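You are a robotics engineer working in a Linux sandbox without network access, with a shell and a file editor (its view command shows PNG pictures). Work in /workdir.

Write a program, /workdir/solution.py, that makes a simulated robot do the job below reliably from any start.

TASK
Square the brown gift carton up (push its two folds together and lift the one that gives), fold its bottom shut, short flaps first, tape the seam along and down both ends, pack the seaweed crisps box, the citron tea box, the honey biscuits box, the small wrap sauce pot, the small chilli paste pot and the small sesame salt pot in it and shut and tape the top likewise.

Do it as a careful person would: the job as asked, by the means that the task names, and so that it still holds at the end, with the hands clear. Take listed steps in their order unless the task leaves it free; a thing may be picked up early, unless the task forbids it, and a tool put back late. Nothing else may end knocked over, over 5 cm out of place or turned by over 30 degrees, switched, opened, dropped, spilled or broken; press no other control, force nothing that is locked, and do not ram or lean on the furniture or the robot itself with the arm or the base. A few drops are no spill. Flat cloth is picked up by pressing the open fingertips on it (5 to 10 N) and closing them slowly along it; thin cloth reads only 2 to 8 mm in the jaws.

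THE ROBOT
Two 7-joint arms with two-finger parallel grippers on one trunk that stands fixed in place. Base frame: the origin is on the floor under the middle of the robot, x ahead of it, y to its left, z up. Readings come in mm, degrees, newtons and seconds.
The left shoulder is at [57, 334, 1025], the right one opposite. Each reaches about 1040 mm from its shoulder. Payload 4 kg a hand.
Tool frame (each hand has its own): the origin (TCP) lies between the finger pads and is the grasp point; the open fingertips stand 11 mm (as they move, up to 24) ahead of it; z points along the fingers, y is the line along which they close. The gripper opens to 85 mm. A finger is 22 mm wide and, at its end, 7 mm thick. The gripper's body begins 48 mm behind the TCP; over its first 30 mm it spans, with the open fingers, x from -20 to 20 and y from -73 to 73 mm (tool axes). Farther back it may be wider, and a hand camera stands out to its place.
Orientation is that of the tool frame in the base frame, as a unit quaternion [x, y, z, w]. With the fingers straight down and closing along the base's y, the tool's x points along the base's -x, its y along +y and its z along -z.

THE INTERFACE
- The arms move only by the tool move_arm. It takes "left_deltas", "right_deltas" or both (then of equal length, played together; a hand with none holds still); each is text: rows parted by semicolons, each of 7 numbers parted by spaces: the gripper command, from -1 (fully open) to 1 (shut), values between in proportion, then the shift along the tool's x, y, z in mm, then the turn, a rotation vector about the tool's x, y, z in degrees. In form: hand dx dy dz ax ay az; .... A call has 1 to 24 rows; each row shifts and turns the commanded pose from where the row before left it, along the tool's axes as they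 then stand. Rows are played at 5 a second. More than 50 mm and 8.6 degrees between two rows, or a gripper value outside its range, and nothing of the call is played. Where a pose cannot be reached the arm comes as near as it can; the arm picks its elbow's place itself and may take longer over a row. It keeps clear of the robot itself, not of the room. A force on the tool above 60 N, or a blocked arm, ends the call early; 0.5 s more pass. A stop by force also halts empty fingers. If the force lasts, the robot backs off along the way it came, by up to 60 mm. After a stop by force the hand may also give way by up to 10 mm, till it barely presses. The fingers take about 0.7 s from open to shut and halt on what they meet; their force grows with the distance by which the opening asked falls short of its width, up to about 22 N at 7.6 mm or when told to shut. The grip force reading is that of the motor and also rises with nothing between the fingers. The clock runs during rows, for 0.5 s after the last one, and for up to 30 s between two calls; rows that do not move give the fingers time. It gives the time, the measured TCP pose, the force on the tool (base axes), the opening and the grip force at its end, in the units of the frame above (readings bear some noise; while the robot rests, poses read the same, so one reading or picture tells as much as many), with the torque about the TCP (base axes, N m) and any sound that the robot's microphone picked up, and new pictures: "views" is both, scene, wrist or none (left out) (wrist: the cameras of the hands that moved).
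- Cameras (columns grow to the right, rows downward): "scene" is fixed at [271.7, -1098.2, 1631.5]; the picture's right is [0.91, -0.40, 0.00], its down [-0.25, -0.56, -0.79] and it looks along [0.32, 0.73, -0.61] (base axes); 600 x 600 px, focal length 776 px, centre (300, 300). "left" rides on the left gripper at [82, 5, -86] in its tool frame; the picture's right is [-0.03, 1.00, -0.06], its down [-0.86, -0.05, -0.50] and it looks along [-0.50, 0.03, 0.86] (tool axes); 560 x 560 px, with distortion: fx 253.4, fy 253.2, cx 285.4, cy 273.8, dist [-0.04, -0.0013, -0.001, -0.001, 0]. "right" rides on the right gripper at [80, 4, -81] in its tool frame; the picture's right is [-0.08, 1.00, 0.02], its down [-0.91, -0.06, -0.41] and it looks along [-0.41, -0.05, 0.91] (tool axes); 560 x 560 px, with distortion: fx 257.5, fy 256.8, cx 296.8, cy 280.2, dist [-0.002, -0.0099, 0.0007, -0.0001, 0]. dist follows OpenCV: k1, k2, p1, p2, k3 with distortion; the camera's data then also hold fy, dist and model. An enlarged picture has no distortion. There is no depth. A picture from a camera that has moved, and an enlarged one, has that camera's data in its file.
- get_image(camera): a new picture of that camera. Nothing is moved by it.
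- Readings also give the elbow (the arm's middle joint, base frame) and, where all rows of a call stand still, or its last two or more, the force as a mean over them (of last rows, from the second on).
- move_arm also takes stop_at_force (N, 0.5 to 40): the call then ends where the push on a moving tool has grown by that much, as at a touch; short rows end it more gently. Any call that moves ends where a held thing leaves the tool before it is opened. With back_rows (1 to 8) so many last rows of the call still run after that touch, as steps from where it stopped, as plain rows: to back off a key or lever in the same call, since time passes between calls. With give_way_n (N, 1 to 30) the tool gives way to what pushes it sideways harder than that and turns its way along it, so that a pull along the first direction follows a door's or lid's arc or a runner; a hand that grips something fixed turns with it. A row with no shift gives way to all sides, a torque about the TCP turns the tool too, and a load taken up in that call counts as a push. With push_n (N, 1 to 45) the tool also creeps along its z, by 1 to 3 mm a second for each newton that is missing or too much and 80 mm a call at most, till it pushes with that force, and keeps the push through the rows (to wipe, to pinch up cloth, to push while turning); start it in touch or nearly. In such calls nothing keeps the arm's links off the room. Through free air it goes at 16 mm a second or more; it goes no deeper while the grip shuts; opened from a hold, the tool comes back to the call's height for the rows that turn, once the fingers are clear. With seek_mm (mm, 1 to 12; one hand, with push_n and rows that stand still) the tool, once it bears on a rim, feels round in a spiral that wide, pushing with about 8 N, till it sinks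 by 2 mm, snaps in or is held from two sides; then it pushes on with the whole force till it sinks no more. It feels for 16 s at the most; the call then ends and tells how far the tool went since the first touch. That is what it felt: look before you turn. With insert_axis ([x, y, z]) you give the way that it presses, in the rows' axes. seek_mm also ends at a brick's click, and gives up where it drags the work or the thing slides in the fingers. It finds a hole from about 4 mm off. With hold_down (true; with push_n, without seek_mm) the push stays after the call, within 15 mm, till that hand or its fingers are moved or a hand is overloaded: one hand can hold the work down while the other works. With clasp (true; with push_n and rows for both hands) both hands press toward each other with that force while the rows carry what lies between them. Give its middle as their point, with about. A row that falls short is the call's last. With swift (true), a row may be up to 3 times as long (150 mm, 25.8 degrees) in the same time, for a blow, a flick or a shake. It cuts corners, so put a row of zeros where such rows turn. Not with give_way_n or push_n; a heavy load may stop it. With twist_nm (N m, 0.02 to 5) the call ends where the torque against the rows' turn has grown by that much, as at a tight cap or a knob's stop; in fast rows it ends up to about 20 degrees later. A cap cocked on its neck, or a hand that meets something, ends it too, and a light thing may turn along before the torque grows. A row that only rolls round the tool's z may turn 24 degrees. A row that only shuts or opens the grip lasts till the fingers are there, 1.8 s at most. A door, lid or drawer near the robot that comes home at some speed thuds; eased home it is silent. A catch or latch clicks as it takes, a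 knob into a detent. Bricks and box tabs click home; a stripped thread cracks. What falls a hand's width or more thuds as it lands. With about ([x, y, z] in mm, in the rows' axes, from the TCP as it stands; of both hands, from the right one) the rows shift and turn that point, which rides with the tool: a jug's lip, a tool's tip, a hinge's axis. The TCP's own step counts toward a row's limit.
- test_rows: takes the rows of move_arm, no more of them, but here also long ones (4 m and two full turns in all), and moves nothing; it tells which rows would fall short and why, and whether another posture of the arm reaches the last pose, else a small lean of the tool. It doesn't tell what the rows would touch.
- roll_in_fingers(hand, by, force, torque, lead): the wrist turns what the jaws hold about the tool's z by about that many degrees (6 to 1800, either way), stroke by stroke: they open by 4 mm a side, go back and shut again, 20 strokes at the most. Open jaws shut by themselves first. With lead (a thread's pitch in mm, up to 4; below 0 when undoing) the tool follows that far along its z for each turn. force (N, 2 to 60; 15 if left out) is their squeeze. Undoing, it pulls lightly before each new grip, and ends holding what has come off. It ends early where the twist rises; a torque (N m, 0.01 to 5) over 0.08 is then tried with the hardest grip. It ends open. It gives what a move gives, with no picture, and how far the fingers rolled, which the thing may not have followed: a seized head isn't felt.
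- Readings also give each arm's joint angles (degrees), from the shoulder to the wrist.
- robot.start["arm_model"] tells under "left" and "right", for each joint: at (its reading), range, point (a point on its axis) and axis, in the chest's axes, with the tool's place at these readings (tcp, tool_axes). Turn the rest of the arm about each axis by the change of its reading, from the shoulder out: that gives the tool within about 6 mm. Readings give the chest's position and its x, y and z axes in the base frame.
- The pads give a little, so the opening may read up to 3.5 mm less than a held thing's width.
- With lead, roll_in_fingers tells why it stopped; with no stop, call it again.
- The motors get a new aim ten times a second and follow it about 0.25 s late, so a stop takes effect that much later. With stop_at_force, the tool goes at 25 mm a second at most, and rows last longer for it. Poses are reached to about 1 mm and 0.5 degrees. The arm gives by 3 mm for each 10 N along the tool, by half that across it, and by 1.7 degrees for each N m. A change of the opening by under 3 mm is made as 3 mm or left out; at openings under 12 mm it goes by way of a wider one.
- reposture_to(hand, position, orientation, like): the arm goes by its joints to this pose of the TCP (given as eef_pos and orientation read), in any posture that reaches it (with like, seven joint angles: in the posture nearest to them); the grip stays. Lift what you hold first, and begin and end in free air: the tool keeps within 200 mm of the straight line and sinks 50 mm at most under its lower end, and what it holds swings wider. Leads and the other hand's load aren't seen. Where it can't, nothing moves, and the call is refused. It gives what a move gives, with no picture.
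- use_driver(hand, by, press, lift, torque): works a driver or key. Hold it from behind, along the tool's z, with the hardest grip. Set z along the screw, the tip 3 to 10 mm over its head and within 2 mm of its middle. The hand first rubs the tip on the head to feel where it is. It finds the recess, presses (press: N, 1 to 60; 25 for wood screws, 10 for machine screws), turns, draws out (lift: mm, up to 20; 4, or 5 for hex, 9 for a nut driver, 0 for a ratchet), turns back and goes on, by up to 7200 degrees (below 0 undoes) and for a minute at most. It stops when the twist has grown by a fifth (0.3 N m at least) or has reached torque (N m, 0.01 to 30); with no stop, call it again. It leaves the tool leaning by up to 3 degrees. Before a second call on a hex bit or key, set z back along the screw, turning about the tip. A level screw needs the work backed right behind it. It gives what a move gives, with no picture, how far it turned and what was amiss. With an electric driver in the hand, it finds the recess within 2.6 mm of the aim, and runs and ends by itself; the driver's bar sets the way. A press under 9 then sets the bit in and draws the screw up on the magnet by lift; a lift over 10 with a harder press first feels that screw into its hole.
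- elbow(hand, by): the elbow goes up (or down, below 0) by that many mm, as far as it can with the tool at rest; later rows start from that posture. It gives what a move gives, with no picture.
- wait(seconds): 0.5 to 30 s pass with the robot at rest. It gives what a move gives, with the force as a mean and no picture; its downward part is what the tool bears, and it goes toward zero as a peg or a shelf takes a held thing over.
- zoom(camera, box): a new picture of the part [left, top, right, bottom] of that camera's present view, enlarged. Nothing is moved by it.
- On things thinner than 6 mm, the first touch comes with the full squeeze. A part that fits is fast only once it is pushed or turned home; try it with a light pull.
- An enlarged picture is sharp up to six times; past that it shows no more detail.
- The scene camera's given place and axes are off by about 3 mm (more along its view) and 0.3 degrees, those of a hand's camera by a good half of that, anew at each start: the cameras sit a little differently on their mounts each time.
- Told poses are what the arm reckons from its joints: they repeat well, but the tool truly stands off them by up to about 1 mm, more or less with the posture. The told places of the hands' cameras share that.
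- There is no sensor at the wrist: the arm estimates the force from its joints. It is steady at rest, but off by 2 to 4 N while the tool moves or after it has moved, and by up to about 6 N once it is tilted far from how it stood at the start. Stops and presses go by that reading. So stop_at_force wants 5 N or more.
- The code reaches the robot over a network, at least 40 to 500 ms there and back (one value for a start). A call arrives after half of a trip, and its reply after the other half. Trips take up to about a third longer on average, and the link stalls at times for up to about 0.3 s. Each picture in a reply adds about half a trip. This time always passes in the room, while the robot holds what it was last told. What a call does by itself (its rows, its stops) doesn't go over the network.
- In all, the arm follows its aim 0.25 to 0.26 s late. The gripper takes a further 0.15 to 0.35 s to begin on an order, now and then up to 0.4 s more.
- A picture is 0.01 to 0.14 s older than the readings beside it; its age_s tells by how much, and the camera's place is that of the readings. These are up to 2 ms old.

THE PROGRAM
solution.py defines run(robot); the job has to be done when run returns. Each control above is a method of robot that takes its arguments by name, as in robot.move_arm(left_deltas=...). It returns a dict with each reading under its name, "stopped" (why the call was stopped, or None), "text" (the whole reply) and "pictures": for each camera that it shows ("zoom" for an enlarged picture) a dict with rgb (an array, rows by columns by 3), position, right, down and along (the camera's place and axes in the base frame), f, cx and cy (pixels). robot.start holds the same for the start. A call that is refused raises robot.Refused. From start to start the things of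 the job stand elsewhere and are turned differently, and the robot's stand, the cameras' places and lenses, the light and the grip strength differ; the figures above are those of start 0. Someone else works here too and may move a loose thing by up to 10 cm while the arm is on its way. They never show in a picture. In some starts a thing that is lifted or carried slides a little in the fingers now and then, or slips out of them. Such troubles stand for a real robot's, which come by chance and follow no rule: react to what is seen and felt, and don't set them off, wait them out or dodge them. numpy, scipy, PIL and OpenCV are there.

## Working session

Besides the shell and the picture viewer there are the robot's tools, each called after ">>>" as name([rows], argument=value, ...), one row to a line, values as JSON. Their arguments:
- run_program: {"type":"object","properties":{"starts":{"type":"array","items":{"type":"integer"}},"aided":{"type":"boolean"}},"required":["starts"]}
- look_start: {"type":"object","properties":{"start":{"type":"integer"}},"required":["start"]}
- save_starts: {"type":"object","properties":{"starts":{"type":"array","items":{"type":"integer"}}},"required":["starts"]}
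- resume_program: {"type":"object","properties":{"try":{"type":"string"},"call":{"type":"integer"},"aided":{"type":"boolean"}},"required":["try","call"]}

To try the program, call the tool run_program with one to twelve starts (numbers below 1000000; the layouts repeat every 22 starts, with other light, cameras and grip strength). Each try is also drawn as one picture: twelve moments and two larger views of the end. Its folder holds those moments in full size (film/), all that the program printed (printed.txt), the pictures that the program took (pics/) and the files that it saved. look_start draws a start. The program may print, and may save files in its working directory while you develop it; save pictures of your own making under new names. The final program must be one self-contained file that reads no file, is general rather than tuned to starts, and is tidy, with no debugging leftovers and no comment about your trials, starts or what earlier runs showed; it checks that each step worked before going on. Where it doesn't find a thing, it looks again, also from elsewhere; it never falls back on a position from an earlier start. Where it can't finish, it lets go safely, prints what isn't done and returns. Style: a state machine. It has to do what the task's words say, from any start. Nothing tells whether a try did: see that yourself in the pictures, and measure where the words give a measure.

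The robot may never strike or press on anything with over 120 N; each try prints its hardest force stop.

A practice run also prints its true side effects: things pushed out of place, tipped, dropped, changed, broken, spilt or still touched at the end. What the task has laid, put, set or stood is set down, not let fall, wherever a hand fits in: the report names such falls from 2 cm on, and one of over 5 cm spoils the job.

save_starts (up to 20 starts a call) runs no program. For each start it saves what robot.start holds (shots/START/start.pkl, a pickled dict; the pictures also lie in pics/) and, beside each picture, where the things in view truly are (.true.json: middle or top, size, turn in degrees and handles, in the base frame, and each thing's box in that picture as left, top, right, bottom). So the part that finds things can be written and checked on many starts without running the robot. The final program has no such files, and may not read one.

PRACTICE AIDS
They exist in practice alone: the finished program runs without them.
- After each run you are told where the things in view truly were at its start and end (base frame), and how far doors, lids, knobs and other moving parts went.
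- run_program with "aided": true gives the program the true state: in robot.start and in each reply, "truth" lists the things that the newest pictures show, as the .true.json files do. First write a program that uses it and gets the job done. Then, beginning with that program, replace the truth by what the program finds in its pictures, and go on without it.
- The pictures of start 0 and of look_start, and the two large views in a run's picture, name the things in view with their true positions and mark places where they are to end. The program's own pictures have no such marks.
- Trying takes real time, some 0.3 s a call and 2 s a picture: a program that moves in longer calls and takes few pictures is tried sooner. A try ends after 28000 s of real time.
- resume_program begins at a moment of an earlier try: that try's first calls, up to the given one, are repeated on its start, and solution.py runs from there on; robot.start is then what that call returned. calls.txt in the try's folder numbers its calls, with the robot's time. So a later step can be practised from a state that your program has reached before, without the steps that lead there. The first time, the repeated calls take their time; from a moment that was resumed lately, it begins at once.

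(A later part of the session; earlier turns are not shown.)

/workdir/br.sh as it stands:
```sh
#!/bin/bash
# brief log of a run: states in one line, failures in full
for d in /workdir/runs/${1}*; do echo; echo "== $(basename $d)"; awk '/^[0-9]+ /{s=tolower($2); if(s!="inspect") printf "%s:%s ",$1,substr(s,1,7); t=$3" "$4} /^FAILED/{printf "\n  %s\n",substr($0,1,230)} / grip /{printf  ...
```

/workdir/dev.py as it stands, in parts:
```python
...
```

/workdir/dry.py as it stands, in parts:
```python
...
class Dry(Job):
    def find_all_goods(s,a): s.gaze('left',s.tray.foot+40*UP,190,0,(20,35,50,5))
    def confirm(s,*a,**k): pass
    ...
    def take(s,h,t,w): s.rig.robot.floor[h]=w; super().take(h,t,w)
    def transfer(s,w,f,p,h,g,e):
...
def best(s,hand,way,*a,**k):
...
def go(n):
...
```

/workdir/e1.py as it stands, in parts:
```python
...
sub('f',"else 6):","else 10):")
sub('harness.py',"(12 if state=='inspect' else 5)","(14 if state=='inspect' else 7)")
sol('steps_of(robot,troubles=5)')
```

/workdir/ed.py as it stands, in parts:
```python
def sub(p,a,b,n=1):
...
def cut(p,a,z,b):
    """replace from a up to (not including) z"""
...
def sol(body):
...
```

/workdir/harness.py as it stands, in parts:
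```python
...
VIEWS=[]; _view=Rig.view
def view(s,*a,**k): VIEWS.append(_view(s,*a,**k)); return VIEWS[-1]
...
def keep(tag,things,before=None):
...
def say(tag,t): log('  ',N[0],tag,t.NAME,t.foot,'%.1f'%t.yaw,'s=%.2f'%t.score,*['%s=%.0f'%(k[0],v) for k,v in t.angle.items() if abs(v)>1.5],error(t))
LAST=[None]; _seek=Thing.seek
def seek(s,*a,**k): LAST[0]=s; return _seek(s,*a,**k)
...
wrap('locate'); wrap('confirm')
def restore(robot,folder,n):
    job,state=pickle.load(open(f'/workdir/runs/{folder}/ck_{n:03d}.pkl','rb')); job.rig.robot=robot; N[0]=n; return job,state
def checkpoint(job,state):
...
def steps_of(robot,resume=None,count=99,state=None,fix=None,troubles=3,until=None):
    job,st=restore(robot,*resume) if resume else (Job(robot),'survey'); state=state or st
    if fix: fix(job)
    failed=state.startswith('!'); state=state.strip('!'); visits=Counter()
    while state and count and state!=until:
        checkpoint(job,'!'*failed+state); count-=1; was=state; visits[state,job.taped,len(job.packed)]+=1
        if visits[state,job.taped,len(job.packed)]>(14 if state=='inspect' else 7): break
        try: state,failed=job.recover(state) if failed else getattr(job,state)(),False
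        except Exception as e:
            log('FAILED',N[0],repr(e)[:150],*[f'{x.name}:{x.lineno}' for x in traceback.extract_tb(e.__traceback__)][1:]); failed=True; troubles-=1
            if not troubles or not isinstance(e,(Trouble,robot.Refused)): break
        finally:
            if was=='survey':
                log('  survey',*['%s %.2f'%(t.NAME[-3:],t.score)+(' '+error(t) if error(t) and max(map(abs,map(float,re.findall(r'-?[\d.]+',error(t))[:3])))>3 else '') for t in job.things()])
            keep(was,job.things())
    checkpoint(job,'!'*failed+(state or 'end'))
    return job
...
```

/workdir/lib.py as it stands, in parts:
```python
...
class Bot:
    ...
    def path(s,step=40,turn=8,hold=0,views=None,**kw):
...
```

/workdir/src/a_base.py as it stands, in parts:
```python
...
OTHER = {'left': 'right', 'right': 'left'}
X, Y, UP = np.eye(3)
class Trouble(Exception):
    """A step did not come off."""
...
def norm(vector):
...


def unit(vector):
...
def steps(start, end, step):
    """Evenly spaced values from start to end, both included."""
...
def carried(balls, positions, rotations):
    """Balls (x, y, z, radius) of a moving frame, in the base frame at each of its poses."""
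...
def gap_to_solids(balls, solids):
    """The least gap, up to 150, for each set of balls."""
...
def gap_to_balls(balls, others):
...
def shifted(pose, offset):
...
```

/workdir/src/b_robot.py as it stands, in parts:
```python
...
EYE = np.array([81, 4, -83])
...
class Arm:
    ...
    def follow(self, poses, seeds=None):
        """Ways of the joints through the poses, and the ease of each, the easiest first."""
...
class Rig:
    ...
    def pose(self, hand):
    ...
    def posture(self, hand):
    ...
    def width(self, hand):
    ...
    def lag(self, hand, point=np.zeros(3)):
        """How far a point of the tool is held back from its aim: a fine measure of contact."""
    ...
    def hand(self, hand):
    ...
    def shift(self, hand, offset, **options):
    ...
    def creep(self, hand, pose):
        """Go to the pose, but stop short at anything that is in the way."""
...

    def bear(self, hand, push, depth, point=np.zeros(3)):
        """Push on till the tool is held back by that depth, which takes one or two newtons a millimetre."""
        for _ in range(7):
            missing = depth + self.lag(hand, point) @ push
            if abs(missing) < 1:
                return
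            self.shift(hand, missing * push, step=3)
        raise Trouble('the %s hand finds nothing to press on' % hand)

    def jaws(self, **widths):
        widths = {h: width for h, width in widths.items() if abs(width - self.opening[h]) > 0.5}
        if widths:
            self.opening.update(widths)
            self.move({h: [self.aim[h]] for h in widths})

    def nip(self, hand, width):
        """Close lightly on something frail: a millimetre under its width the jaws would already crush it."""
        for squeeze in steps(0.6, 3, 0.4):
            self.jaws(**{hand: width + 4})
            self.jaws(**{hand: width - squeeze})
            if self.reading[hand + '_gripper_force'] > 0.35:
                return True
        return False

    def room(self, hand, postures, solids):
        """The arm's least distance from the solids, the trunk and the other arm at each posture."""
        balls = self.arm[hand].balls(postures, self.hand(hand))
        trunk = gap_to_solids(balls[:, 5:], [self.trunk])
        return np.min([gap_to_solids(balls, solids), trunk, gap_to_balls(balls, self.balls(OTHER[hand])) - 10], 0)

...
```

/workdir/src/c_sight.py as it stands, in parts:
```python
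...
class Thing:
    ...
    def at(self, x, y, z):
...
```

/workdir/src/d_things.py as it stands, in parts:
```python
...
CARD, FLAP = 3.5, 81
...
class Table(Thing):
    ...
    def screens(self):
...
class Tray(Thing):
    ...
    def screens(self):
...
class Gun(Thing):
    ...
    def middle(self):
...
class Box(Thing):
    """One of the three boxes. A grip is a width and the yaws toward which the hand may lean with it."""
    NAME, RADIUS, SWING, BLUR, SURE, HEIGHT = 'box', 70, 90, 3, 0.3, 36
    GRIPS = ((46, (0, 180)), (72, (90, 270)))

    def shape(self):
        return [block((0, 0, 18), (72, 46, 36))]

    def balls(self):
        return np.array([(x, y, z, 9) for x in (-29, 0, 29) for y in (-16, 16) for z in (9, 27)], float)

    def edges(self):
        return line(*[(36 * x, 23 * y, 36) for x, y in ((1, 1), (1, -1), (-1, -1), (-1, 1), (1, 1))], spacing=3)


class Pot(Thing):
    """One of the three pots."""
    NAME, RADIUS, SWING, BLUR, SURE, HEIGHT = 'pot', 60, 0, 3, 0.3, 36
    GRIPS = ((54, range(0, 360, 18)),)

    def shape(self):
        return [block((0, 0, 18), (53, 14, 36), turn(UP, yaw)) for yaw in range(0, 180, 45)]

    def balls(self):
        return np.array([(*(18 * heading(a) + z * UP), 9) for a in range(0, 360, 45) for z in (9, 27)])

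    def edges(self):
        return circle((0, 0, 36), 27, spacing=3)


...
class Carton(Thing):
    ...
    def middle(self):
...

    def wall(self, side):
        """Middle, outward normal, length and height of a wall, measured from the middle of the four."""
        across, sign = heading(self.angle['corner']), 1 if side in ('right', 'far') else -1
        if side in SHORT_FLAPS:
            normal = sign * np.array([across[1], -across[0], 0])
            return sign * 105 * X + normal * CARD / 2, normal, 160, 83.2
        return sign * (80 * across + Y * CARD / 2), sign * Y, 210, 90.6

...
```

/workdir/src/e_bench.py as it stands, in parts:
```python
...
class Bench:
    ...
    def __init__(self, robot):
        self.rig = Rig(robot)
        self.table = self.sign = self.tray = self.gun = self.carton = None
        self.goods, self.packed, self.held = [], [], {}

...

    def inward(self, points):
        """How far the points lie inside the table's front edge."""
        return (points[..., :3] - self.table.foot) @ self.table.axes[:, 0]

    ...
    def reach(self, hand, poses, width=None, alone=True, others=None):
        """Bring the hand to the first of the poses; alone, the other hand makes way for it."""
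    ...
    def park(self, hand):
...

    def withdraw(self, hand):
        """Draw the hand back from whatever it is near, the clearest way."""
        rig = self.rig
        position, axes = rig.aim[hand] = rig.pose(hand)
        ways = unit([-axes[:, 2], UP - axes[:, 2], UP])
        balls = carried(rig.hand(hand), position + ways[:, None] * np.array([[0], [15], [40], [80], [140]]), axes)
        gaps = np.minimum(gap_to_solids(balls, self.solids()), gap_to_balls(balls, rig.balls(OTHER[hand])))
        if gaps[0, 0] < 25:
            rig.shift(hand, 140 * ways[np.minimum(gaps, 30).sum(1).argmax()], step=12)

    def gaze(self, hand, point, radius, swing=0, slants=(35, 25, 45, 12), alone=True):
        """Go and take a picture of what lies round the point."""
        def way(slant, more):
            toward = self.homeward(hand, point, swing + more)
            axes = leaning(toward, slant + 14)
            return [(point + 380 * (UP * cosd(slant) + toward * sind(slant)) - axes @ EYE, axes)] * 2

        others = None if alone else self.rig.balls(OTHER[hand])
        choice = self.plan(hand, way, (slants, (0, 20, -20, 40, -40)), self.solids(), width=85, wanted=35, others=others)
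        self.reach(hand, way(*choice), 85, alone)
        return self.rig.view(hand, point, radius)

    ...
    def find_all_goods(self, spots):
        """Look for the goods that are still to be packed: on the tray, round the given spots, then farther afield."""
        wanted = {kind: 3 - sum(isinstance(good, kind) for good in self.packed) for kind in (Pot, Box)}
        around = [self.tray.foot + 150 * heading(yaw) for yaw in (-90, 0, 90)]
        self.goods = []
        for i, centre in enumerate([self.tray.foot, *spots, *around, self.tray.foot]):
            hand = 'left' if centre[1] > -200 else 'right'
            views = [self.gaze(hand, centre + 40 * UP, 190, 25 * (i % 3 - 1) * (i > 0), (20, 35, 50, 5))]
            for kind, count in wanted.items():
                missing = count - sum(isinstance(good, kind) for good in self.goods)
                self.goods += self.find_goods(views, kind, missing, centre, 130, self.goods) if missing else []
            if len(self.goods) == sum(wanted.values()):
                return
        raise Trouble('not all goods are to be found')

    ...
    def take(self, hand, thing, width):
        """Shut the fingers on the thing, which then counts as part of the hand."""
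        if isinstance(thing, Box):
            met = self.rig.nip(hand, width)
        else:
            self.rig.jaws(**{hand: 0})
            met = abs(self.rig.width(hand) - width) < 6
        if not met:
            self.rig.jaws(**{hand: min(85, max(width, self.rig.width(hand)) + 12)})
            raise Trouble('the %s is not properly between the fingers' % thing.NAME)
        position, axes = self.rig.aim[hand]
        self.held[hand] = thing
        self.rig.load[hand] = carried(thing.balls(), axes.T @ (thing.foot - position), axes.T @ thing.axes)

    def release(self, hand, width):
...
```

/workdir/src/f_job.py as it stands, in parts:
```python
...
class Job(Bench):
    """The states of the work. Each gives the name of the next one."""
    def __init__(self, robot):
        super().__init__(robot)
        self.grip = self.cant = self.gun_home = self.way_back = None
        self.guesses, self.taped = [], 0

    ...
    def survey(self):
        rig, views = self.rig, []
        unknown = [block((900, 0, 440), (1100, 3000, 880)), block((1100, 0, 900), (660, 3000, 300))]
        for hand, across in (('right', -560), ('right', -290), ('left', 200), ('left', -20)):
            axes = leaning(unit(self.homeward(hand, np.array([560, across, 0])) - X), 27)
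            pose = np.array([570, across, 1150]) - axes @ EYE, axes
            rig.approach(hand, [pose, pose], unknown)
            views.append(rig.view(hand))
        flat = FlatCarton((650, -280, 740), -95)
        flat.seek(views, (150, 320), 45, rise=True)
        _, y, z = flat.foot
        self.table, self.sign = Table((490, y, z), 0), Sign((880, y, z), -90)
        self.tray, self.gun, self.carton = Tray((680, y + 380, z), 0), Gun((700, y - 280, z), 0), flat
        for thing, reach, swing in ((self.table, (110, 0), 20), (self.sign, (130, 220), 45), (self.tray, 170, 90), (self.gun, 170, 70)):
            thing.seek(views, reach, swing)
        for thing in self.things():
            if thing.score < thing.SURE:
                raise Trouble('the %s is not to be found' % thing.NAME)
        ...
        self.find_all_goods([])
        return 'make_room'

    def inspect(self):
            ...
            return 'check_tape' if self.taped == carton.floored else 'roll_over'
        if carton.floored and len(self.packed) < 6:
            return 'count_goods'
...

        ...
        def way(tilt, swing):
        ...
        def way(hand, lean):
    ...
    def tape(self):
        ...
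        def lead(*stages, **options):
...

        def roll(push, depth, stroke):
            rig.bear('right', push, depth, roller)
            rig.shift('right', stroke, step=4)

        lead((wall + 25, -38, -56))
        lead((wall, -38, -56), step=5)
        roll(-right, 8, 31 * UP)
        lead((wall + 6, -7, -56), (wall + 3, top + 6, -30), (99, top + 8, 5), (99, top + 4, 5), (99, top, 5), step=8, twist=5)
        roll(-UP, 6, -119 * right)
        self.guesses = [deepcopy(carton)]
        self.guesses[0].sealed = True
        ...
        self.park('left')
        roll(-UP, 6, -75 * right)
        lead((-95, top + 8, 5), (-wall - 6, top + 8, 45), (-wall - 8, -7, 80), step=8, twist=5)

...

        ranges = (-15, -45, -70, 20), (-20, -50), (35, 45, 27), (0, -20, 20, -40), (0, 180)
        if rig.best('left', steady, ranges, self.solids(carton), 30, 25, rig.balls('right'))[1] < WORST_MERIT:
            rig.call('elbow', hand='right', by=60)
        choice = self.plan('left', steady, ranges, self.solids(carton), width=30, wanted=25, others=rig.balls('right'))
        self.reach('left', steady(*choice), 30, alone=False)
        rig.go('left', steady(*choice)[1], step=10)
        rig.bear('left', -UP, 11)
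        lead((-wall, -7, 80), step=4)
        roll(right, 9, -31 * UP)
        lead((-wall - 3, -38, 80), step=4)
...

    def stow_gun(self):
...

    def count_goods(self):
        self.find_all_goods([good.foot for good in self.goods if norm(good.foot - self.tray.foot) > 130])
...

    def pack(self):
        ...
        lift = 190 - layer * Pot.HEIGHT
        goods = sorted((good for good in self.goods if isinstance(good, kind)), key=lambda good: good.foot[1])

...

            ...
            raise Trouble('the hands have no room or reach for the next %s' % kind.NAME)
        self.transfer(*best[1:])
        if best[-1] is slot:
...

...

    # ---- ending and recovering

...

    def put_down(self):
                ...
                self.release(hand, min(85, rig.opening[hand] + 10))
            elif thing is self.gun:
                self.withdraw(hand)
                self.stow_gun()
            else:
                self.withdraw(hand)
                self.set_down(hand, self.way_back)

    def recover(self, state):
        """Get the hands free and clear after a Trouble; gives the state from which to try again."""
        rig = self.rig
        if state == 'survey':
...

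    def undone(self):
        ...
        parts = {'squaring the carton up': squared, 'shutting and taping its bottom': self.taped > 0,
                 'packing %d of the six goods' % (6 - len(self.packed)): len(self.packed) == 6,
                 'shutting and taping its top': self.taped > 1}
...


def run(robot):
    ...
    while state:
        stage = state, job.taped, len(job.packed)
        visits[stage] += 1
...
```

```bash
cd /workdir && cat > /tmp/e.py <<'EOF'
import sys; sys.path.insert(0,'/workdir')
from ed import *
cut('b','    def bear(','    def jaws','''    def bear(self, hand, push, depth, point=np.zeros(3)):
        """Push on till the tool is held back by that depth (one or two newtons a millimetre) or the thing yields."""
        held = -np.inf
        for _ in range(7):
            before, held = held, -self.lag(hand, point) @ push
            if abs(depth - held) < 1 or 0.6 * depth < held < before + 0.2 < depth:
                return
            self.shift(hand, (depth - held) * push, step=3)
        raise Trouble('the %s hand finds nothing to press on' % hand)

''')
cut('b','    def nip(','    def room','''    def nip(self, hand, width):
        """Close lightly on something frail: a little under its width the jaws would already crush it."""
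        for squeeze in steps(0, 2.4, 0.4):
            self.jaws(**{hand: width + 5})
            self.jaws(**{hand: width - squeeze})
            if self.reading[hand + '_gripper_force'] > 0.35:
                return True
        return False

''')
sub('d',"""    GRIPS = ((46, (0, 180)), (72, (90, 270)))""","""    GRIPS, SQUEEZE = ((46, (0, 180)), (72, (90, 270))), 0.6""")
sub('d',"""    GRIPS = ((54, range(0, 360, 18)),)""","""    GRIPS, SQUEEZE = ((54, range(0, 360, 18)),), 2.4""")
sub('d','''    def wall(self, side):''','''    def slot(self, number):
        """A good at its place in the carton: a row of pots, and a row of boxes on top of them."""
        layer, index = divmod(number, 3)
        kind, spacing = ((Pot, 58), (Box, 53))[layer]
        return kind(self.at((0, -1, 1)[index] * spacing, 0, 2 * CARD + layer * Pot.HEIGHT), self.yaw + 90)

    def wall(self, side):''')
cut('e','        self.goods, self.packed, self.held','    def inward','''        self.guesses, self.goods, self.packed, self.held = [], [], 0, {}

    def things(self):
        things = [self.table, self.sign, self.tray, self.gun, self.carton] + self.goods
        return [thing for thing in things if thing and thing not in self.held.values()]

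    def solids(self, *but):
        """All that a hand has to keep off, with the guesses at how the carton stands since it was last seen."""
        things = self.things() + [self.carton.slot(i) for i in range(self.packed)] + self.guesses * (self.carton not in but)
        return [solid for thing in things if thing not in but for solid in thing.solids()]

''')
cut('e','    def withdraw','    def gaze','''    def withdraw(self, hand):
        """Draw the hand back from whatever it is near, the clearest way that the arm can go."""
        rig = self.rig
        position, axes = pose = rig.aim[hand] = rig.pose(hand)
        ways = unit([-axes[:, 2], UP - axes[:, 2], UP])
        balls = carried(rig.hand(hand), position + ways[:, None] * np.array([[0], [15], [40], [80], [130]]), axes)
        gaps = np.minimum(gap_to_solids(balls, self.solids()), gap_to_balls(balls, rig.balls(OTHER[hand])))
        if gaps[0, 0] < 25:
            ease = [rig.arm[hand].follow([pose, shifted(pose, 130 * way)], rig.posture(hand))[1][0] for way in ways]
            merit = np.minimum(gaps, 20).sum(1) + 0.5 * np.clip(ease, -20, 20)
            with suppress(Trouble):
                rig.shift(hand, 130 * ways[merit.argmax()], step=12)

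''')
sub('e',"""wanted = {kind: 3 - sum(isinstance(good, kind) for good in self.packed) for kind in (Pot, Box)}""","""wanted = {Pot: max(3 - self.packed, 0), Box: min(6 - self.packed, 3)}""")
cut('e','        if isinstance(thing, Box):','            self.rig.jaws(**{hand: min(85','''        if thing is self.gun:
            self.rig.jaws(**{hand: 0})
        met = thing is self.gun or self.rig.nip(hand, width - thing.SQUEEZE)
        if not met or abs(self.rig.width(hand) - width) > 6:
''')
sub('f',"        self.guesses, self.taped = [], 0","        self.surveys = self.taped = 0")
cut('f','        rig, views = self.rig, []\n        unknown','        unknown','''        rig, views, aside = self.rig, [], 50 * (0, 1, -1)[self.surveys % 3]
        self.surveys += 1
''')
sub('f',"pose = np.array([570, across, 1150]) - axes @ EYE, axes","pose = np.array([570, across + aside, 1150]) - axes @ EYE, axes")
sub('f',"carton.floored and len(self.packed) < 6","carton.floored and self.packed < 6")
cut('f','        def roll(push','        self.guesses = [deepcopy(carton)]','''        def roll(push, depth, stroke):
            rig.bear('right', push, depth - np.clip(rig.lag('right', roller) @ push, -2.5, 2.5), roller)
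            rig.shift('right', stroke, step=4)

        lead((wall + 25, -38, -56))
        lead((wall + 5, -38, -56), step=5)
        roll(-right, 7.5, 31 * UP)
        lead((wall + 6, -7, -56), (wall + 3, top + 6, -30), (99, top + 8, 5), (99, top + 5, 5), step=8, twist=5)
        roll(-UP, 7, -119 * right)
''')
sub('f',"        roll(-UP, 6, -75 * right)\n","        rig.bear('right', -UP, 6, roller)\n        rig.shift('right', -75 * right, step=4)\n")
sub('f',"ranges = (-15, -45, -70, 20), (-20, -50), (35","ranges = (-15, -45, -70, 20), (0, -20, -35, -50), (35")
sub('f',"self.solids(carton), 30, 25, rig.balls('right'))[1]","self.solids(carton), 30, 20, rig.balls('right'))[1]")
sub('f',"width=30, wanted=25, others","width=30, wanted=20, others")
sub('f',"""        rig.bear('left', -UP, 11)
        lead((-wall, -7, 80), step=4)
        roll(right, 9, -31 * UP)""","""        rig.bear('left', -UP, 13)
        roll(right, 7.5, -31 * UP)""")
cut('f','    def count_goods','        goods = sorted(','''    def is_packed(self, view):
        """Whether the view shows a good at the next free place in the carton."""
        slot = self.carton.slot(self.packed)
        foot = slot.foot
        return slot.seek([view], 12, min(slot.SWING, 10), screens=self.screens(slot)) > 0.25 and norm(slot.foot - foot) < 22

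    def count_goods(self):
        """Find the goods that are still out; one that was on its way may have got into the carton after all."""
        if self.way_back and self.is_packed(self.gaze('right', self.carton.slot(self.packed).middle(), 90, slants=(5, 12, 20))):
            self.packed += 1
        self.find_all_goods([good.foot for good in self.goods if norm(good.foot - self.tray.foot) > 130])
        return 'pack' if self.goods else 'inspect'

    def pack(self):
        """Put the next good in; what neither hand can bring alone is first passed on over the table."""
        slot = self.carton.slot(self.packed)
        kind, lift = type(slot), 197 + self.carton.foot[2] - slot.foot[2]
''')
cut('f','        self.transfer(*best[1:])','    # ---- ending','''        _, width, fetch, put, hand, good, end = best
        self.pick_up(hand, good, width, fetch)
        self.reach(hand, put())
        if end is slot:
            self.confirm(self.carton, hand)
            slot.foot = self.carton.slot(self.packed).foot
        self.set_down(hand, put())
        if end is not slot:
            good.foot, good.yaw = end.foot, end.yaw
        elif self.is_packed(self.rig.view(hand, slot.middle(), 90)):
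            self.goods.remove(good)
            self.packed += 1
        else:
            raise Trouble('the %s is not to be seen in the carton' % kind.NAME)
        return 'pack' if self.goods else 'inspect'

    def pick_up(self, hand, good, width, fetch):
        self.reach(hand, fetch(), min(85, width + 13))
        self.confirm(good, hand)
        self.rig.creep(hand, fetch()[1])
        self.take(hand, good, width)
        self.way_back = fetch()
        self.rig.go(hand, fetch()[0], step=15)

    def set_down(self, hand, way):
        """Lower the good till it stands; held lightly, it slides in the fingers then."""
        rig = self.rig
        rig.go(hand, shifted(way[1], 45 * UP), step=15)
        rig.creep(hand, shifted(way[1], 14 * UP))
        rig.go(hand, shifted(way[1], -2 * UP), step=3, stop_at_force=7)
        self.release(hand, rig.width(hand) + 8)
        rig.go(hand, way[0], step=15)

''')
cut('f','            elif thing is self.gun:','    def recover','''            elif thing is self.gun:
                self.park('left')
                self.withdraw(hand)
                self.stow_gun()
            else:
                self.withdraw(hand)
                self.reach(hand, self.way_back)
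                self.set_down(hand, self.way_back)

''')
sub('f',"(6 - len(self.packed)): len(self.packed) == 6","(6 - self.packed): self.packed == 6")
sub('f',"job.taped, len(job.packed)","job.taped, job.packed")
sub('harness.py',"len(job.packed)","job.packed",2)
sub('harness.py',"def restore(","""_ip=Job.is_packed
def ip(s,v):
    r=_ip(s,v); say('packed %s'%r,LAST[0]); VIEWS[:]=[v]; keep('packed',[LAST[0]]); return r
Job.is_packed=ip
def restore(""")
sol("steps_of(robot,troubles=5)")
EOF
python3 /tmp/e.py; grep -n 'packed\|is_packed\|confirm\|nip\|bear' dry.py; cat dry.py | head -70
```

```text
36:Rig.bear=lambda s,*a:None
43:    def confirm(s,*a,**k): pass
# kinematic dry run of the whole job on the 22 layouts
from dev import *
import dev,traceback
D=pickle.load(open('db.pkl','rb'))
class Fake:
    class Refused(Exception): pass
    def __init__(s,n):
        s.start=pickle.load(open(f'shots/{n}/start.pkl','rb')); c=np.array(s.start['chest position'])
        s.arm={h:Arm(s.start['arm_model'][h],c) for h in HANDS}; s.q={h:np.radians(s.start[h+'_joint angles'])[None] for h in HANDS}
        s.p={h:(np.array(s.start[h+'_eef_pos']),Rotation.from_quat(s.start[h+'_orientation']).as_matrix()) for h in HANDS}; s.w=dict(left=85,right=85); s.n=Counter(); s.floor=dict(left=0,right=0); s.gap=999; s.ease=99
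    def rep(s,text=''):
        r=dict(stopped=None,text=text)
        for h in HANDS: r.update({h+'_eef_pos':s.p[h][0],h+'_orientation':Rotation.from_matrix(s.p[h][1]).as_quat(),h+'_joint angles':np.degrees(s.q[h][0]),h+'_width':max(s.w[h],s.floor[h]),h+'_wrist_force':[0,0,0],h+'_gripper_force':1})
        return r
    def move_arm(s,**k):
        s.n['move']+=1; R={h:np.array([r.split() for r in k[h+'_deltas'].split(';')],float) for h in HANDS if h+'_deltas' in k}
        for i in range(len(list(R.values())[0])):
            for h in R:
                r=R[h][i]; p,A=s.p[h]; s.p[h]=(p+A@r[1:4],A@Rotation.from_rotvec(np.radians(r[4:])).as_matrix()); s.w[h]=(1-r[0])*42.5
                if s.w[h]>1: s.floor[h]=0
                s.q[h],e=s.arm[h].solve(s.q[h],s.p[h],8); e=s.arm[h].ease(s.q[h],e)[0]
                if e<s.ease: s.ease=e; s.at=(h[0],np.degrees(s.q[h][0]).astype(int).tolist(),[x.lineno for x in traceback.extract_stack() if 'f_job' in x.filename][0])
            B=[s.arm[h].balls(s.q[h],np.vstack([hand_balls(max(s.w[h],s.floor[h])),s.job.rig.load[h]]))[0] for h in HANDS]; d=norm(B[0][:,None,:3]-B[1][:,:3])-B[0][:,3:]-B[1][:,3]
            if d.min()<s.gap: s.gap=d.min(); s.pair=[int(x)-14 for x in np.unravel_index(d.argmin(),d.shape)]+[[x.lineno for x in traceback.extract_stack() if 'f_job' in x.filename][0]]
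        return s.rep()
    def reposture_to(s,hand,position,like,orientation):
        s.n['repo']+=1; s.p[hand]=(np.array(position),Rotation.from_quat(orientation).as_matrix()); s.q[hand]=np.radians(like)[None]; return s.rep()
    def elbow(s,hand,by):
        arm=s.arm[hand]; z=lambda q:arm.forward(q)[2][:,3,2]; goal=z(s.q[hand])[0]+by; rng=np.random.default_rng(0); notes.append('elbow')
        for _ in range(12):
            q,e=arm.solve(s.q[hand]+rng.normal(size=(12,7))*.04,s.p[hand],5); ok=((q>arm.low)&(q<arm.high)).all(1)
            if ok.any(): q=q[ok]; s.q[hand]=q[[np.abs(z(q)-goal).argmin()]]
        return s.rep()
    def wait(s,seconds): return s.rep()
Carton.tape_contrast=lambda *a:[1]
Rig.bear=lambda s,*a:None
def touch(s,hand,offset,force=7):
    d=norm(offset); s.shift(hand,unit(offset)*{35:14.5,25:6,22:9}.get(round(d),d/2)); return s.pose(hand)
Rig.touch=touch; Rig.view=lambda s,*a,**k:None
DROOP=float(os.environ.get('DROOP',0)); Gun.seen_grip=staticmethod(lambda v,p,g:(g[0],turn(Y,-DROOP)@g[1]))
class Dry(Job):
    def find_all_goods(s,a): s.gaze('left',s.tray.foot+40*UP,190,0,(20,35,50,5))
    def confirm(s,*a,**k): pass
    def locate(s,g,hands=HANDS): [s.gaze(h,g[0].middle(),200,15*SIDE[h]) for h in hands[::-1]]; return g[0]
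    def take(s,h,t,w): s.rig.robot.floor[h]=w; super().take(h,t,w)
    def transfer(s,w,f,p,h,g,e):
        super().transfer(w,f,p,h,g,e)
if len(glob.glob('drystubs.py')): exec(open('drystubs.py').read())
_best=Rig.best; notes=[]
def best(s,hand,way,*a,**k):
    c,m=_best(s,hand,way,*a,**k)
    if m<LIM and state not in('pack',) and sys._getframe(1).f_code.co_name not in('merit','<genexpr>'): notes.append('%s.%s%s=%.0f'%(hand[0],way.__name__,str(c).replace(' ','').replace("'%s',"%hand,''),m))
    return c,m
Rig.best=best; LIM=-20
def go(n):
    global state
    f=Fake(n); j=f.job=Dry(f); j.__dict__.update(deepcopy(D[n])); j.table.ends=[(t.foot-j.table.foot)@j.table.axes[:,1]+m for t,m in((j.gun,-170),(j.tray,400))]; state='make_room'; out=[]; t0=time.time()
    for i in range(60):
        notes.clear(); f.gap=999; f.ease=99; t=time.time()
        try:
            nxt=getattr(j,state)()
            if state=='take_gun': out.append('b%.0f/%d'%(np.degrees(np.arcsin(j.grip[1][0,2])),j.cant))
        except Trouble as e: notes.append('TROUBLE %s @%s'%(e,[x.name+str(x.lineno) for x in traceback.extract_tb(e.__traceback__)][1:])); nxt=None
        if f.gap<((3 if "short" in state else 11) if state.startswith("fold") else 15): notes.append('armgap %.0f%s'%(f.gap,f.pair))
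        if f.ease<4: notes.append('ease %.0f%s'%(f.ease,f.at))
        if time.time()-t>12: notes.append('%.0fs'%(time.time()-t))
        if notes: out.append((state[:9]+': ' if state!='pack' else '')+' '.join(notes))
        state=nxt
        if not state or state==STOP: break
    print(n,'|'.join(out),flush=True)
```

```bash
cd /workdir && python3 - <<'EOF'
from ed import *
sub('dry.py',"""    def transfer(s,w,f,p,h,g,e):
        super().transfer(w,f,p,h,g,e)
""","    def is_packed(s,v): return True\n")
EOF
timeout 560 ./py dry.py 2>&1 | cut -c1-330
```

```text
0 b17/0|b22/0|tape: armgap 15[0, 77, 424]
1 b27/0|b27/0|tape: armgap 15[0, 77, 424]
2 b17/0|b22/0|tape: armgap 15[0, 77, 424]
3 b27/0|tape: armgap 13[-4, -6, 446]|b27/0|tape: l.steadyNone=-inf elbow armgap 15[0, 77, 424]
4 b22/0|b22/0|tape: armgap 15[0, 77, 424]
5 b22/0|b22/0|tape: armgap 15[0, 77, 424]
6 b27/0|b22/0|tape: armgap 15[0, 77, 424]
7 b27/-10|b22/-10
8 b22/0|b22/0|tape: armgap 15[0, 77, 424]
9 b22/0|b22/0|tape: armgap 15[0, 77, 424]
10 b22/0|b22/0|tape: armgap 15[0, 77, 424]
11 b17/0|roll_over: r.way(0,(48,1),5)=-32 r.way(16,(55,-1),5)=-22|b22/0|tape: armgap 15[0, 77, 424]
12 b22/0|b22/0|tape: armgap 15[0, 77, 424]
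13 b22/0|b17/0|tape: armgap 15[0, 77, 424]
14 b22/0|b22/0|tape: armgap 15[0, 77, 424]
15 b22/0|roll_over: r.way(0,(55,-1),5)=-68 r.way(16,(55,-1),5)=-21|b22/0|tape: armgap 15[0, 77, 424]
16 b27/0|b22/0|tape: armgap 15[0, 77, 424]
17 b27/0|roll_over: r.way(0,(55,-1),5)=-21|b22/0|tape: armgap 15[0, 77, 424]
18 b22/0|b22/0|tape: armgap 15[0, 77, 424]
19 b22/0|b22/0|tape: armgap 15[0, 77, 424]
20 b22/0|b22/0|tape: armgap 15[0, 77, 424]
21 b27/0|b22/0|tape: armgap 15[0, 77, 424]
```

>>> run_program(starts=[24,25,29,35], aided=true)

```text
start 24: the program ran to its end; ended at 1069 s after 465 calls; force stops 0; side effects: none; picture: runs/052_start24/film.png
truly, at the start (base frame, mm): brown gift carton middle [669.0, -205.0, 748.0], turned -92.0 degrees; seaweed crisps box middle [694.0, 50.0, 768.0], turned 136.0 degrees; brown gift carton inside top [629.0, -204.0, 830.0], turned -92.0 degrees; citron tea box middle [765.0, 76.0, 768.0], turned -46.0 degrees; honey biscuits box middle [617.0, 16.0, 768.0], turned 133.0 degrees; small wrap sauce pot middle [651.0, 115.0, 768.0], turned 30.0 degrees; small chilli paste pot middle [725.0, 161.0, 768.0], turned 15.0 degrees; small sesame salt pot middle [579.0, 106.0, 768.0], turned 179.0 degrees; brown gift carton left bottom flap middle [588.0, -177.0, 755.0], turned to 0.0 degrees (shut 90.0, open 0.0); brown gift carton front bottom flap middle [583.0, -202.0, 748.0], turned to 0.0 degrees (shut 90.0, open 0.0); brown gift carton back bottom flap middle [576.0, -361.0, 757.0], turned to 0.0 degrees (shut 90.0, open 0.0); brown gift carton right bottom flap middle [579.0, -387.0, 751.0], turned to -0.0 degrees (shut 90.0, open 0.0); brown gift carton left wall middle [670.0, -180.0, 755.0], turned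 to 2.0 degrees (shut 90.0, open 0.0); brown gift carton back wall middle [662.0, -365.0, 757.0], turned to 178.0 degrees (shut 90.0, open 0.0); brown gift carton right wall middle [661.0, -390.0, 751.0], turned to 2.0 degrees (shut 90.0, open 0.0); brown gift carton left top flap middle [752.0, -183.0, 755.0], turned to 0.0 degrees (shut 90.0, open 0.0)
truly, at the end (base frame, mm): brown gift carton middle [724.0, -260.0, 794.0], turned -92.0 degrees; seaweed crisps box middle [644.0, -209.0, 807.0], turned 178.0 degrees; brown gift carton inside top [642.0, -258.0, 754.0], turned -92.0 degrees; citron tea box middle [641.0, -313.0, 807.0], turned 178.0 degrees; honey biscuits box middle [642.0, -260.0, 804.0], turned 180.0 degrees; small wrap sauce pot middle [643.0, -203.0, 771.0], turned 111.0 degrees; small chilli paste pot middle [640.0, -319.0, 771.0], turned -147.0 degrees; small sesame salt pot middle [644.0, -261.0, 768.0], turned -88.0 degrees; brown gift carton right top flap middle [639.0, -327.0, 835.0], turned to 89.8 degrees (shut 90.0, open 0.0); brown gift carton right wall middle [639.0, -367.0, 794.0], turned to 88.0 degrees (shut 90.0, open 0.0); brown gift carton back top flap middle [601.0, -262.0, 839.0], turned to 90.1 degrees (shut 90.0, open 0.0); brown gift carton back wall middle [560.0, -261.0, 794.0], turned to 92.0 degrees (shut 90.0, open 0.0); brown gift carton front top flap middle [683.0, -259.0, 839.0], turned to 90.1 degrees (shut 90.0, open 0.0); red tape gun middle [726.0, -568.0, 775.0], turned 6.0 degrees
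truly, parts that move: brown gift carton left bottom flap turns from 90 (shut) to 0 (open) degrees: 0 at the start, 0 to 92.2 on the way, 89.7 at the end; brown gift carton front bottom flap turns from 90 (shut) to 0 (open) degrees: 0 at the start, -0.1 to 90.3 on the way, 90 at the end; brown gift carton back bottom flap turns from 90 (shut) to 0 (open) degrees: 0 at the start, 0 to 90.3 on the way, 90 at the end; brown gift carton right bottom flap turns from 90 (shut) to 0 (open) degrees: -0 at the start, -0 to 92.1 on the way, 89.7 at the end; brown gift carton left wall turns from 90 (shut) to 0 (open) degrees: 2 at the start, 2 to 90.8 on the way, 88 at the end; brown gift carton back wall turns from 90 (shut) to 0 (open) degrees: 178 at the start, 45 to 178 on the way, 92 at the end; brown gift carton right wall turns from 90 (shut) to 0 (open) degrees: 2 at the start, 2 to 135 on the way, 88 at the end; brown gift carton left top flap turns from 90 (shut) to 0 (open) degrees: 0 at the start, 0 to 92.5 on the way, 89.8 at the end

start 25: the program ran to its end; ended at 620 s after 180 calls; force stops 0; side effects: none; picture: runs/052_start25/film.png
truly, at the start (base frame, mm): brown gift carton middle [630.0, -364.0, 735.0], turned -102.0 degrees; seaweed crisps box middle [736.0, -89.0, 755.0], turned -132.0 degrees; brown gift carton inside top [591.0, -356.0, 817.0], turned -102.0 degrees; citron tea box middle [691.0, -151.0, 755.0], turned 145.0 degrees; honey biscuits box middle [761.0, -7.0, 755.0], turned -25.0 degrees; small wrap sauce pot middle [692.0, 34.0, 755.0], turned -154.0 degrees; small chilli paste pot middle [629.0, -97.0, 755.0], turned 115.0 degrees; small sesame salt pot middle [650.0, -27.0, 755.0], turned 130.0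 degrees; brown gift carton back bottom flap middle [513.0, -503.0, 744.0], turned to 0.0 degrees (shut 90.0, open 0.0); brown gift carton front bottom flap middle [546.0, -346.0, 735.0], turned to 0.0 degrees (shut 90.0, open 0.0); brown gift carton left bottom flap middle [555.0, -323.0, 742.0], turned to 0.0 degrees (shut 90.0, open 0.0); brown gift carton back wall middle [598.0, -521.0, 744.0], turned to 178.0 degrees (shut 90.0, open 0.0); brown gift carton left wall middle [635.0, -340.0, 742.0], turned to 2.0 degrees (shut 90.0, open 0.0); brown gift carton back top flap middle [682.0, -538.0, 744.0], turned to 0.0 degrees (shut 90.0, open 0.0); brown gift carton left top flap middle [716.0, -356.0, 742.0], turned to 0.0 degrees (shut 90.0, open 0.0); brown gift carton front top flap middle [715.0, -382.0, 735.0], turned to 0.0 degrees (shut 90.0, open 0.0)
truly, at the end (base frame, mm): brown gift carton middle [726.0, -312.0, 755.0], turned -136.0 degrees; seaweed crisps box middle [736.0, -89.0, 755.0], turned -132.0 degrees; brown gift carton inside top [709.0, -294.0, 842.0], turned -136.0 degrees; citron tea box middle [690.0, -150.0, 755.0], turned 145.0 degrees; honey biscuits box middle [761.0, -7.0, 755.0], turned -25.0 degrees; small wrap sauce pot middle [692.0, 34.0, 755.0], turned -154.0 degrees; small chilli paste pot middle [629.0, -97.0, 755.0], turned 115.0 degrees; small sesame salt pot middle [650.0, -27.0, 755.0], turned 130.0 degrees; brown gift carton right bottom flap middle [599.0, -341.0, 849.0], turned to -0.0 degrees (shut 90.0, open 0.0); brown gift carton back bottom flap middle [680.0, -278.0, 931.0], turned to -1.0 degrees (shut 90.0, open 0.0); brown gift carton right wall middle [656.0, -400.0, 835.0], turned to 86.4 degrees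 (shut 90.0, open 0.0); brown gift carton back wall middle [739.0, -339.0, 916.0], turned to 93.6 degrees (shut 90.0, open 0.0); brown gift carton front bottom flap middle [667.0, -251.0, 771.0], turned to 2.3 degrees (shut 90.0, open 0.0); brown gift carton left bottom flap middle [752.0, -193.0, 850.0], turned to 1.2 degrees (shut 90.0, open 0.0); brown gift carton right top flap middle [712.0, -458.0, 821.0], turned to -0.0 degrees (shut 90.0, open 0.0); brown gift carton back top flap middle [798.0, -400.0, 901.0], turned to 0.0 degrees (shut 90.0, open 0.0)
truly, parts that move: brown gift carton back bottom flap turns from 90 (shut) to 0 (open) degrees: 0 at the start, -1 to 0 on the way, -1 at the end; brown gift carton front bottom flap turns from 90 (shut) to 0 (open) degrees: 0 at the start, 0 to 2.3 on the way, 2.3 at the end; brown gift carton left bottom flap turns from 90 (shut) to 0 (open) degrees: 0 at the start, 0 to 1.6 on the way, 1.2 at the end; brown gift carton back wall turns from 90 (shut) to 0 (open) degrees: 178 at the start, 45 to 178 on the way, 93.6 at the end; brown gift carton left wall turns from 90 (shut) to 0 (open) degrees: 2 at the start, 2 to 87 on the way, 86.4 at the end; brown gift carton back top flap turns from 90 (shut) to 0 (open) degrees: 0 at the start, 0 to 0 on the way, 0 at the end; brown gift carton left top flap turns from 90 (shut) to 0 (open) degrees: 0 at the start, 0 to 0.4 on the way, 0.4 at the end; brown gift carton front top flap turns from 90 (shut) to 0 (open) degrees: 0 at the start, 0 to 1.5 on the way, 1.5 at the end

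start 29: the program ran to its end; ended at 1220 s after 492 calls; force stops 0; side effects: gift seaweed is still touched; picture: runs/052_start29/film.png
truly, at the start (base frame, mm): brown gift carton middle [610.0, -385.0, 743.0], turned -76.0 degrees; seaweed crisps box middle [621.0, 26.0, 763.0], turned -165.0 degrees; brown gift carton inside top [571.0, -394.0, 824.0], turned -76.0 degrees; citron tea box middle [737.0, -97.0, 763.0], turned -163.0 degrees; honey biscuits box middle [678.0, -36.0, 763.0], turned 167.0 degrees; small wrap sauce pot middle [800.0, -20.0, 763.0], turned 4.0 degrees; small chilli paste pot middle [694.0, 86.0, 763.0], turned 31.0 degrees; small sesame salt pot middle [732.0, 24.0, 763.0], turned -8.0 degrees; brown gift carton left bottom flap middle [524.0, -380.0, 749.0], turned to 0.0 degrees (shut 90.0, open 0.0); brown gift carton front bottom flap middle [526.0, -405.0, 743.0], turned to 0.0 degrees (shut 90.0, open 0.0); brown gift carton left wall middle [604.0, -360.0, 749.0], turned to 2.0 degrees (shut 90.0, open 0.0); brown gift carton left top flap middle [684.0, -341.0, 749.0], turned to 0.0 degrees (shut 90.0, open 0.0); brown gift carton front top flap middle [694.0, -364.0, 743.0], turned to 0.0 degrees (shut 90.0, open 0.0); brown gift carton back bottom flap middle [563.0, -560.0, 752.0], turned to 0.0 degrees (shut 90.0, open 0.0); brown gift carton back wall middle [647.0, -540.0, 752.0], turned to 178.0 degrees (shut 90.0, open 0.0); brown gift carton back top flap middle [731.0, -520.0, 752.0], turned to 0.0 degrees (shut 90.0, open 0.0)
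truly, at the end (base frame, mm): brown gift carton middle [729.0, -347.0, 788.0], turned -90.0 degrees; seaweed crisps box middle [694.0, 12.0, 763.0], turned -165.0 degrees; citron tea box middle [643.0, -349.0, 799.0], turned 179.0 degrees; honey biscuits box middle [646.0, -293.0, 802.0], turned 179.0 degrees; small wrap sauce pot middle [649.0, -348.0, 763.0], turned -98.0 degrees; small chilli paste pot middle [646.0, -406.0, 766.0], turned -125.0 degrees; small sesame salt pot middle [646.0, -291.0, 766.0], turned 75.0 degrees; goods tray middle [710.0, -5.0, 747.0], turned 43.0 degrees; brown gift carton left wall middle [647.0, -242.0, 788.0], turned to 88.5 degrees (shut 90.0, open 0.0); brown gift carton left top flap middle [647.0, -242.0, 871.0], turned to 0.0 degrees (shut 90.0, open 0.0); brown gift carton back bottom flap middle [606.0, -350.0, 743.0], turned to 90.1 degrees (shut 90.0, open 0.0); brown gift carton back wall middle [565.0, -350.0, 788.0], turned to 91.5 degrees (shut 90.0, open 0.0); brown gift carton back top flap middle [566.0, -350.0, 875.0], turned to 1.2 degrees (shut 90.0, open 0.0); brown gift carton front top flap middle [729.0, -347.0, 875.0], turned to -0.1 degrees (shut 90.0, open 0.0); red uniform t-shirt middle [1046.0, 135.0, 781.0], its own corners (two of the hem, then the upper outer ends) [[929.0, 155.0, 747.0], [1057.0, 145.0, 743.0], [932.0, 39.0, 750.0], [972.0, 212.0, 742.0]], the middle of its top edge [1156.0, 91.0, 746.0], 13% lying open; brown gift carton right bottom flap middle [645.0, -415.0, 746.0], turned to 89.8 degrees (shut 90.0, open 0.0)
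truly, parts that move: brown gift carton left bottom flap turns from 90 (shut) to 0 (open) degrees: 0 at the start, 0 to 91.7 on the way, 89.8 at the end; brown gift carton front bottom flap turns from 90 (shut) to 0 (open) degrees: 0 at the start, -0.4 to 90.3 on the way, 90.1 at the end; brown gift carton left wall turns from 90 (shut) to 0 (open) degrees: 2 at the start, 2 to 92.6 on the way, 88.5 at the end; brown gift carton left top flap turns from 90 (shut) to 0 (open) degrees: 0 at the start, 0 to 0 on the way, 0 at the end; brown gift carton front top flap turns from 90 (shut) to 0 (open) degrees: 0 at the start, -0.5 to 0.4 on the way, -0.1 at the end; brown gift carton back bottom flap turns from 90 (shut) to 0 (open) degrees: 0 at the start, -4 to 90.1 on the way, 90.1 at the end; brown gift carton back wall turns from 90 (shut) to 0 (open) degrees: 178 at the start, 45 to 178 on the way, 91.5 at the end; brown gift carton back top flap turns from 90 (shut) to 0 (open) degrees: 0 at the start, 0 to 3.1 on the way, 1.2 at the end

start 35: the program ran to its end; ended at 1281 s after 527 calls; force stops 0; side effects: none; picture: runs/052_start35/film.png
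truly, at the start (base frame, mm): brown gift carton middle [646.0, -16.0, 739.0], turned -79.0 degrees; seaweed crisps box middle [583.0, 181.0, 759.0], turned 112.0 degrees; brown gift carton inside top [607.0, -24.0, 820.0], turned -79.0 degrees; citron tea box middle [748.0, 171.0, 759.0], turned -89.0 degrees; honey biscuits box middle [648.0, 179.0, 759.0], turned 108.0 degrees; small wrap sauce pot middle [592.0, 265.0, 759.0], turned 16.0 degrees; small chilli paste pot middle [762.0, 264.0, 759.0], turned 179.0 degrees; small sesame salt pot middle [686.0, 263.0, 759.0], turned -40.0 degrees; goods tray middle [671.0, 217.0, 743.0], turned 84.0 degrees; brown gift carton left bottom flap middle [560.0, -7.0, 745.0], turned to 0.0 degrees (shut 90.0, open 0.0); brown gift carton front bottom flap middle [561.0, -33.0, 739.0], turned to 0.0 degrees (shut 90.0, open 0.0); brown gift carton back bottom flap middle [592.0, -189.0, 748.0], turned to 0.0 degrees (shut 90.0, open 0.0); brown gift carton right bottom flap middle [600.0, -213.0, 741.0], turned to -0.0 degrees (shut 90.0, open 0.0); brown gift carton left wall middle [641.0, 9.0, 745.0], turned to 2.0 degrees (shut 90.0, open 0.0); brown gift carton back wall middle [676.0, -173.0, 748.0], turned to 178.0 degrees (shut 90.0, open 0.0); brown gift carton right wall middle [681.0, -198.0, 741.0], turned to 2.0 degrees (shut 90.0, open 0.0)
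truly, at the end (base frame, mm): brown gift carton middle [739.0, -59.0, 784.0], turned -81.0 degrees; seaweed crisps box middle [668.0, -126.0, 798.0], turned 8.0 degrees; brown gift carton inside top [658.0, -72.0, 745.0], turned -81.0 degrees; citron tea box middle [659.0, -75.0, 794.0], turned -171.0 degrees; honey biscuits box middle [651.0, -21.0, 798.0], turned -171.0 degrees; small wrap sauce pot middle [652.0, -17.0, 762.0], turned 82.0 degrees; small chilli paste pot middle [670.0, -133.0, 762.0], turned 156.0 degrees; small sesame salt pot middle [660.0, -74.0, 758.0], turned 62.0 degrees
truly, parts that move: brown gift carton left bottom flap turns from 90 (shut) to 0 (open) degrees: 0 at the start, 0 to 91.8 on the way, 89.7 at the end; brown gift carton front bottom flap turns from 90 (shut) to 0 (open) degrees: 0 at the start, 0 to 90.3 on the way, 90 at the end; brown gift carton back bottom flap turns from 90 (shut) to 0 (open) degrees: 0 at the start, 0 to 90.3 on the way, 90 at the end; brown gift carton right bottom flap turns from 90 (shut) to 0 (open) degrees: -0 at the start, -0 to 91.5 on the way, 89.7 at the end; brown gift carton left wall turns from 90 (shut) to 0 (open) degrees: 2 at the start, 2 to 90.3 on the way, 88 at the end; brown gift carton back wall turns from 90 (shut) to 0 (open) degrees: 178 at the start, 45 to 178 on the way, 92 at the end; brown gift carton right wall turns from 90 (shut) to 0 (open) degrees: 2 at the start, 2 to 135 on the way, 88 at the end; brown gift carton left top flap turns from 90 (shut) to 0 (open) degrees: 0 at the start, 0 to 92.7 on the way, 90 at the end
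```

```bash
cd /workdir; ./br.sh 052 | cut -c1-400
```

```text
== 052_start24
0:survey 12:make_ro 12:open_up 39:square_ 68:roll_ov 89:fold_sh 100:fold_lo 124:take_gu 131:tape (1.2) 172:stow_gu 185:check_t 189:roll_ov 210:roll_ov 231:count_g 233:pack 256:pack 279:pack 299:pack 316:pack 334:pack 357:fold_sh 368:fold_lo 392:take_gu 398:tape (-0.1) 437:stow_gu 450:check_t 454:finish 456:end t=1069 real=1380

== 052_start25
0:survey 11:make_ro 22:make_ro 22:open_up 50:square_ 
  FAILED 90 Trouble('the carton is not to be found') inspect:62 g:51 locate:114
90:!inspec 
  FAILED 110 Trouble('the carton is not to be found') inspect:62 g:51 locate:114
110:!inspec 
  FAILED 130 Trouble('the carton is not to be found') inspect:62 g:51 locate:114
130:!inspec 
  FAILED 150 Trouble('the carton is not to be found') inspect:62 g:51 locate:114
150:!inspec 
  FAILED 170 Trouble('the carton is not to be found') inspect:62 g:51 locate:114
170:!inspec t=620 real=880

== 052_start29
0:survey 11:make_ro 23:make_ro 35:make_ro 35:open_up 62:square_ 87:roll_ov 112:fold_sh 123:fold_lo 148:take_gu 154:tape (-0.6) 
  FAILED 175 Trouble('the right hand finds nothing to press on') tape:424 roll:417 bear:217
175:!tape 194:press_f 200:take_gu 207:tape (-0.3) 249:stow_gu 263:check_t 267:roll_ov 288:roll_ov 309:count_g 311:pack 
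  FAILED 326 Trouble('the right hand has lost what it held') pack:552 set_down:575 go:193 move:170 heed:184
326:!pack 337:count_g 342:pack 
  FAILED 350 Trouble('the right hand has lost what it held') pack:547 pick_up:568 go:193 move:170 heed:184
350:!pack 359:count_g 365:pack 
  FAILED 374 Trouble('the right hand has lost what it held') pack:547 pick_up:568 go:193 move:170 heed:184
374:!pack 383:count_g 389:pack 411:pack 433:pack 450:pack 467:pack 
  FAILED 472 Trouble('the right hand met something on its way') pack:547 pick_up:565 creep:207
472:!pack t=1220 real=1405

== 052_start35
0:survey 11:make_ro 23:make_ro 35:make_ro 35:open_up 62:square_ 93:roll_ov 113:fold_sh 125:fold_lo 149:take_gu 156:tape (0.1) 196:stow_gu 209:check_t 213:roll_ov 235:roll_ov 256:count_g 258:pack 
  FAILED 268 Trouble('the left hand has lost what it held') pack:547 pick_up:568 go:193 move:170 heed:184
268:!pack 275:count_g 280:pack 297:pack 
  FAILED 308 Trouble('the right hand has lost what it held') pack:547 pick_up:568 go:193 move:170 heed:184
308:!pack 318:count_g 323:pack 340:pack 357:pack 374:pack 392:pack 416:fold_sh 427:fold_lo 453:take_gu 459:tape (-0.4) 498:stow_gu 512:check_t 516:finish 520:end t=1281 real=1626
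```

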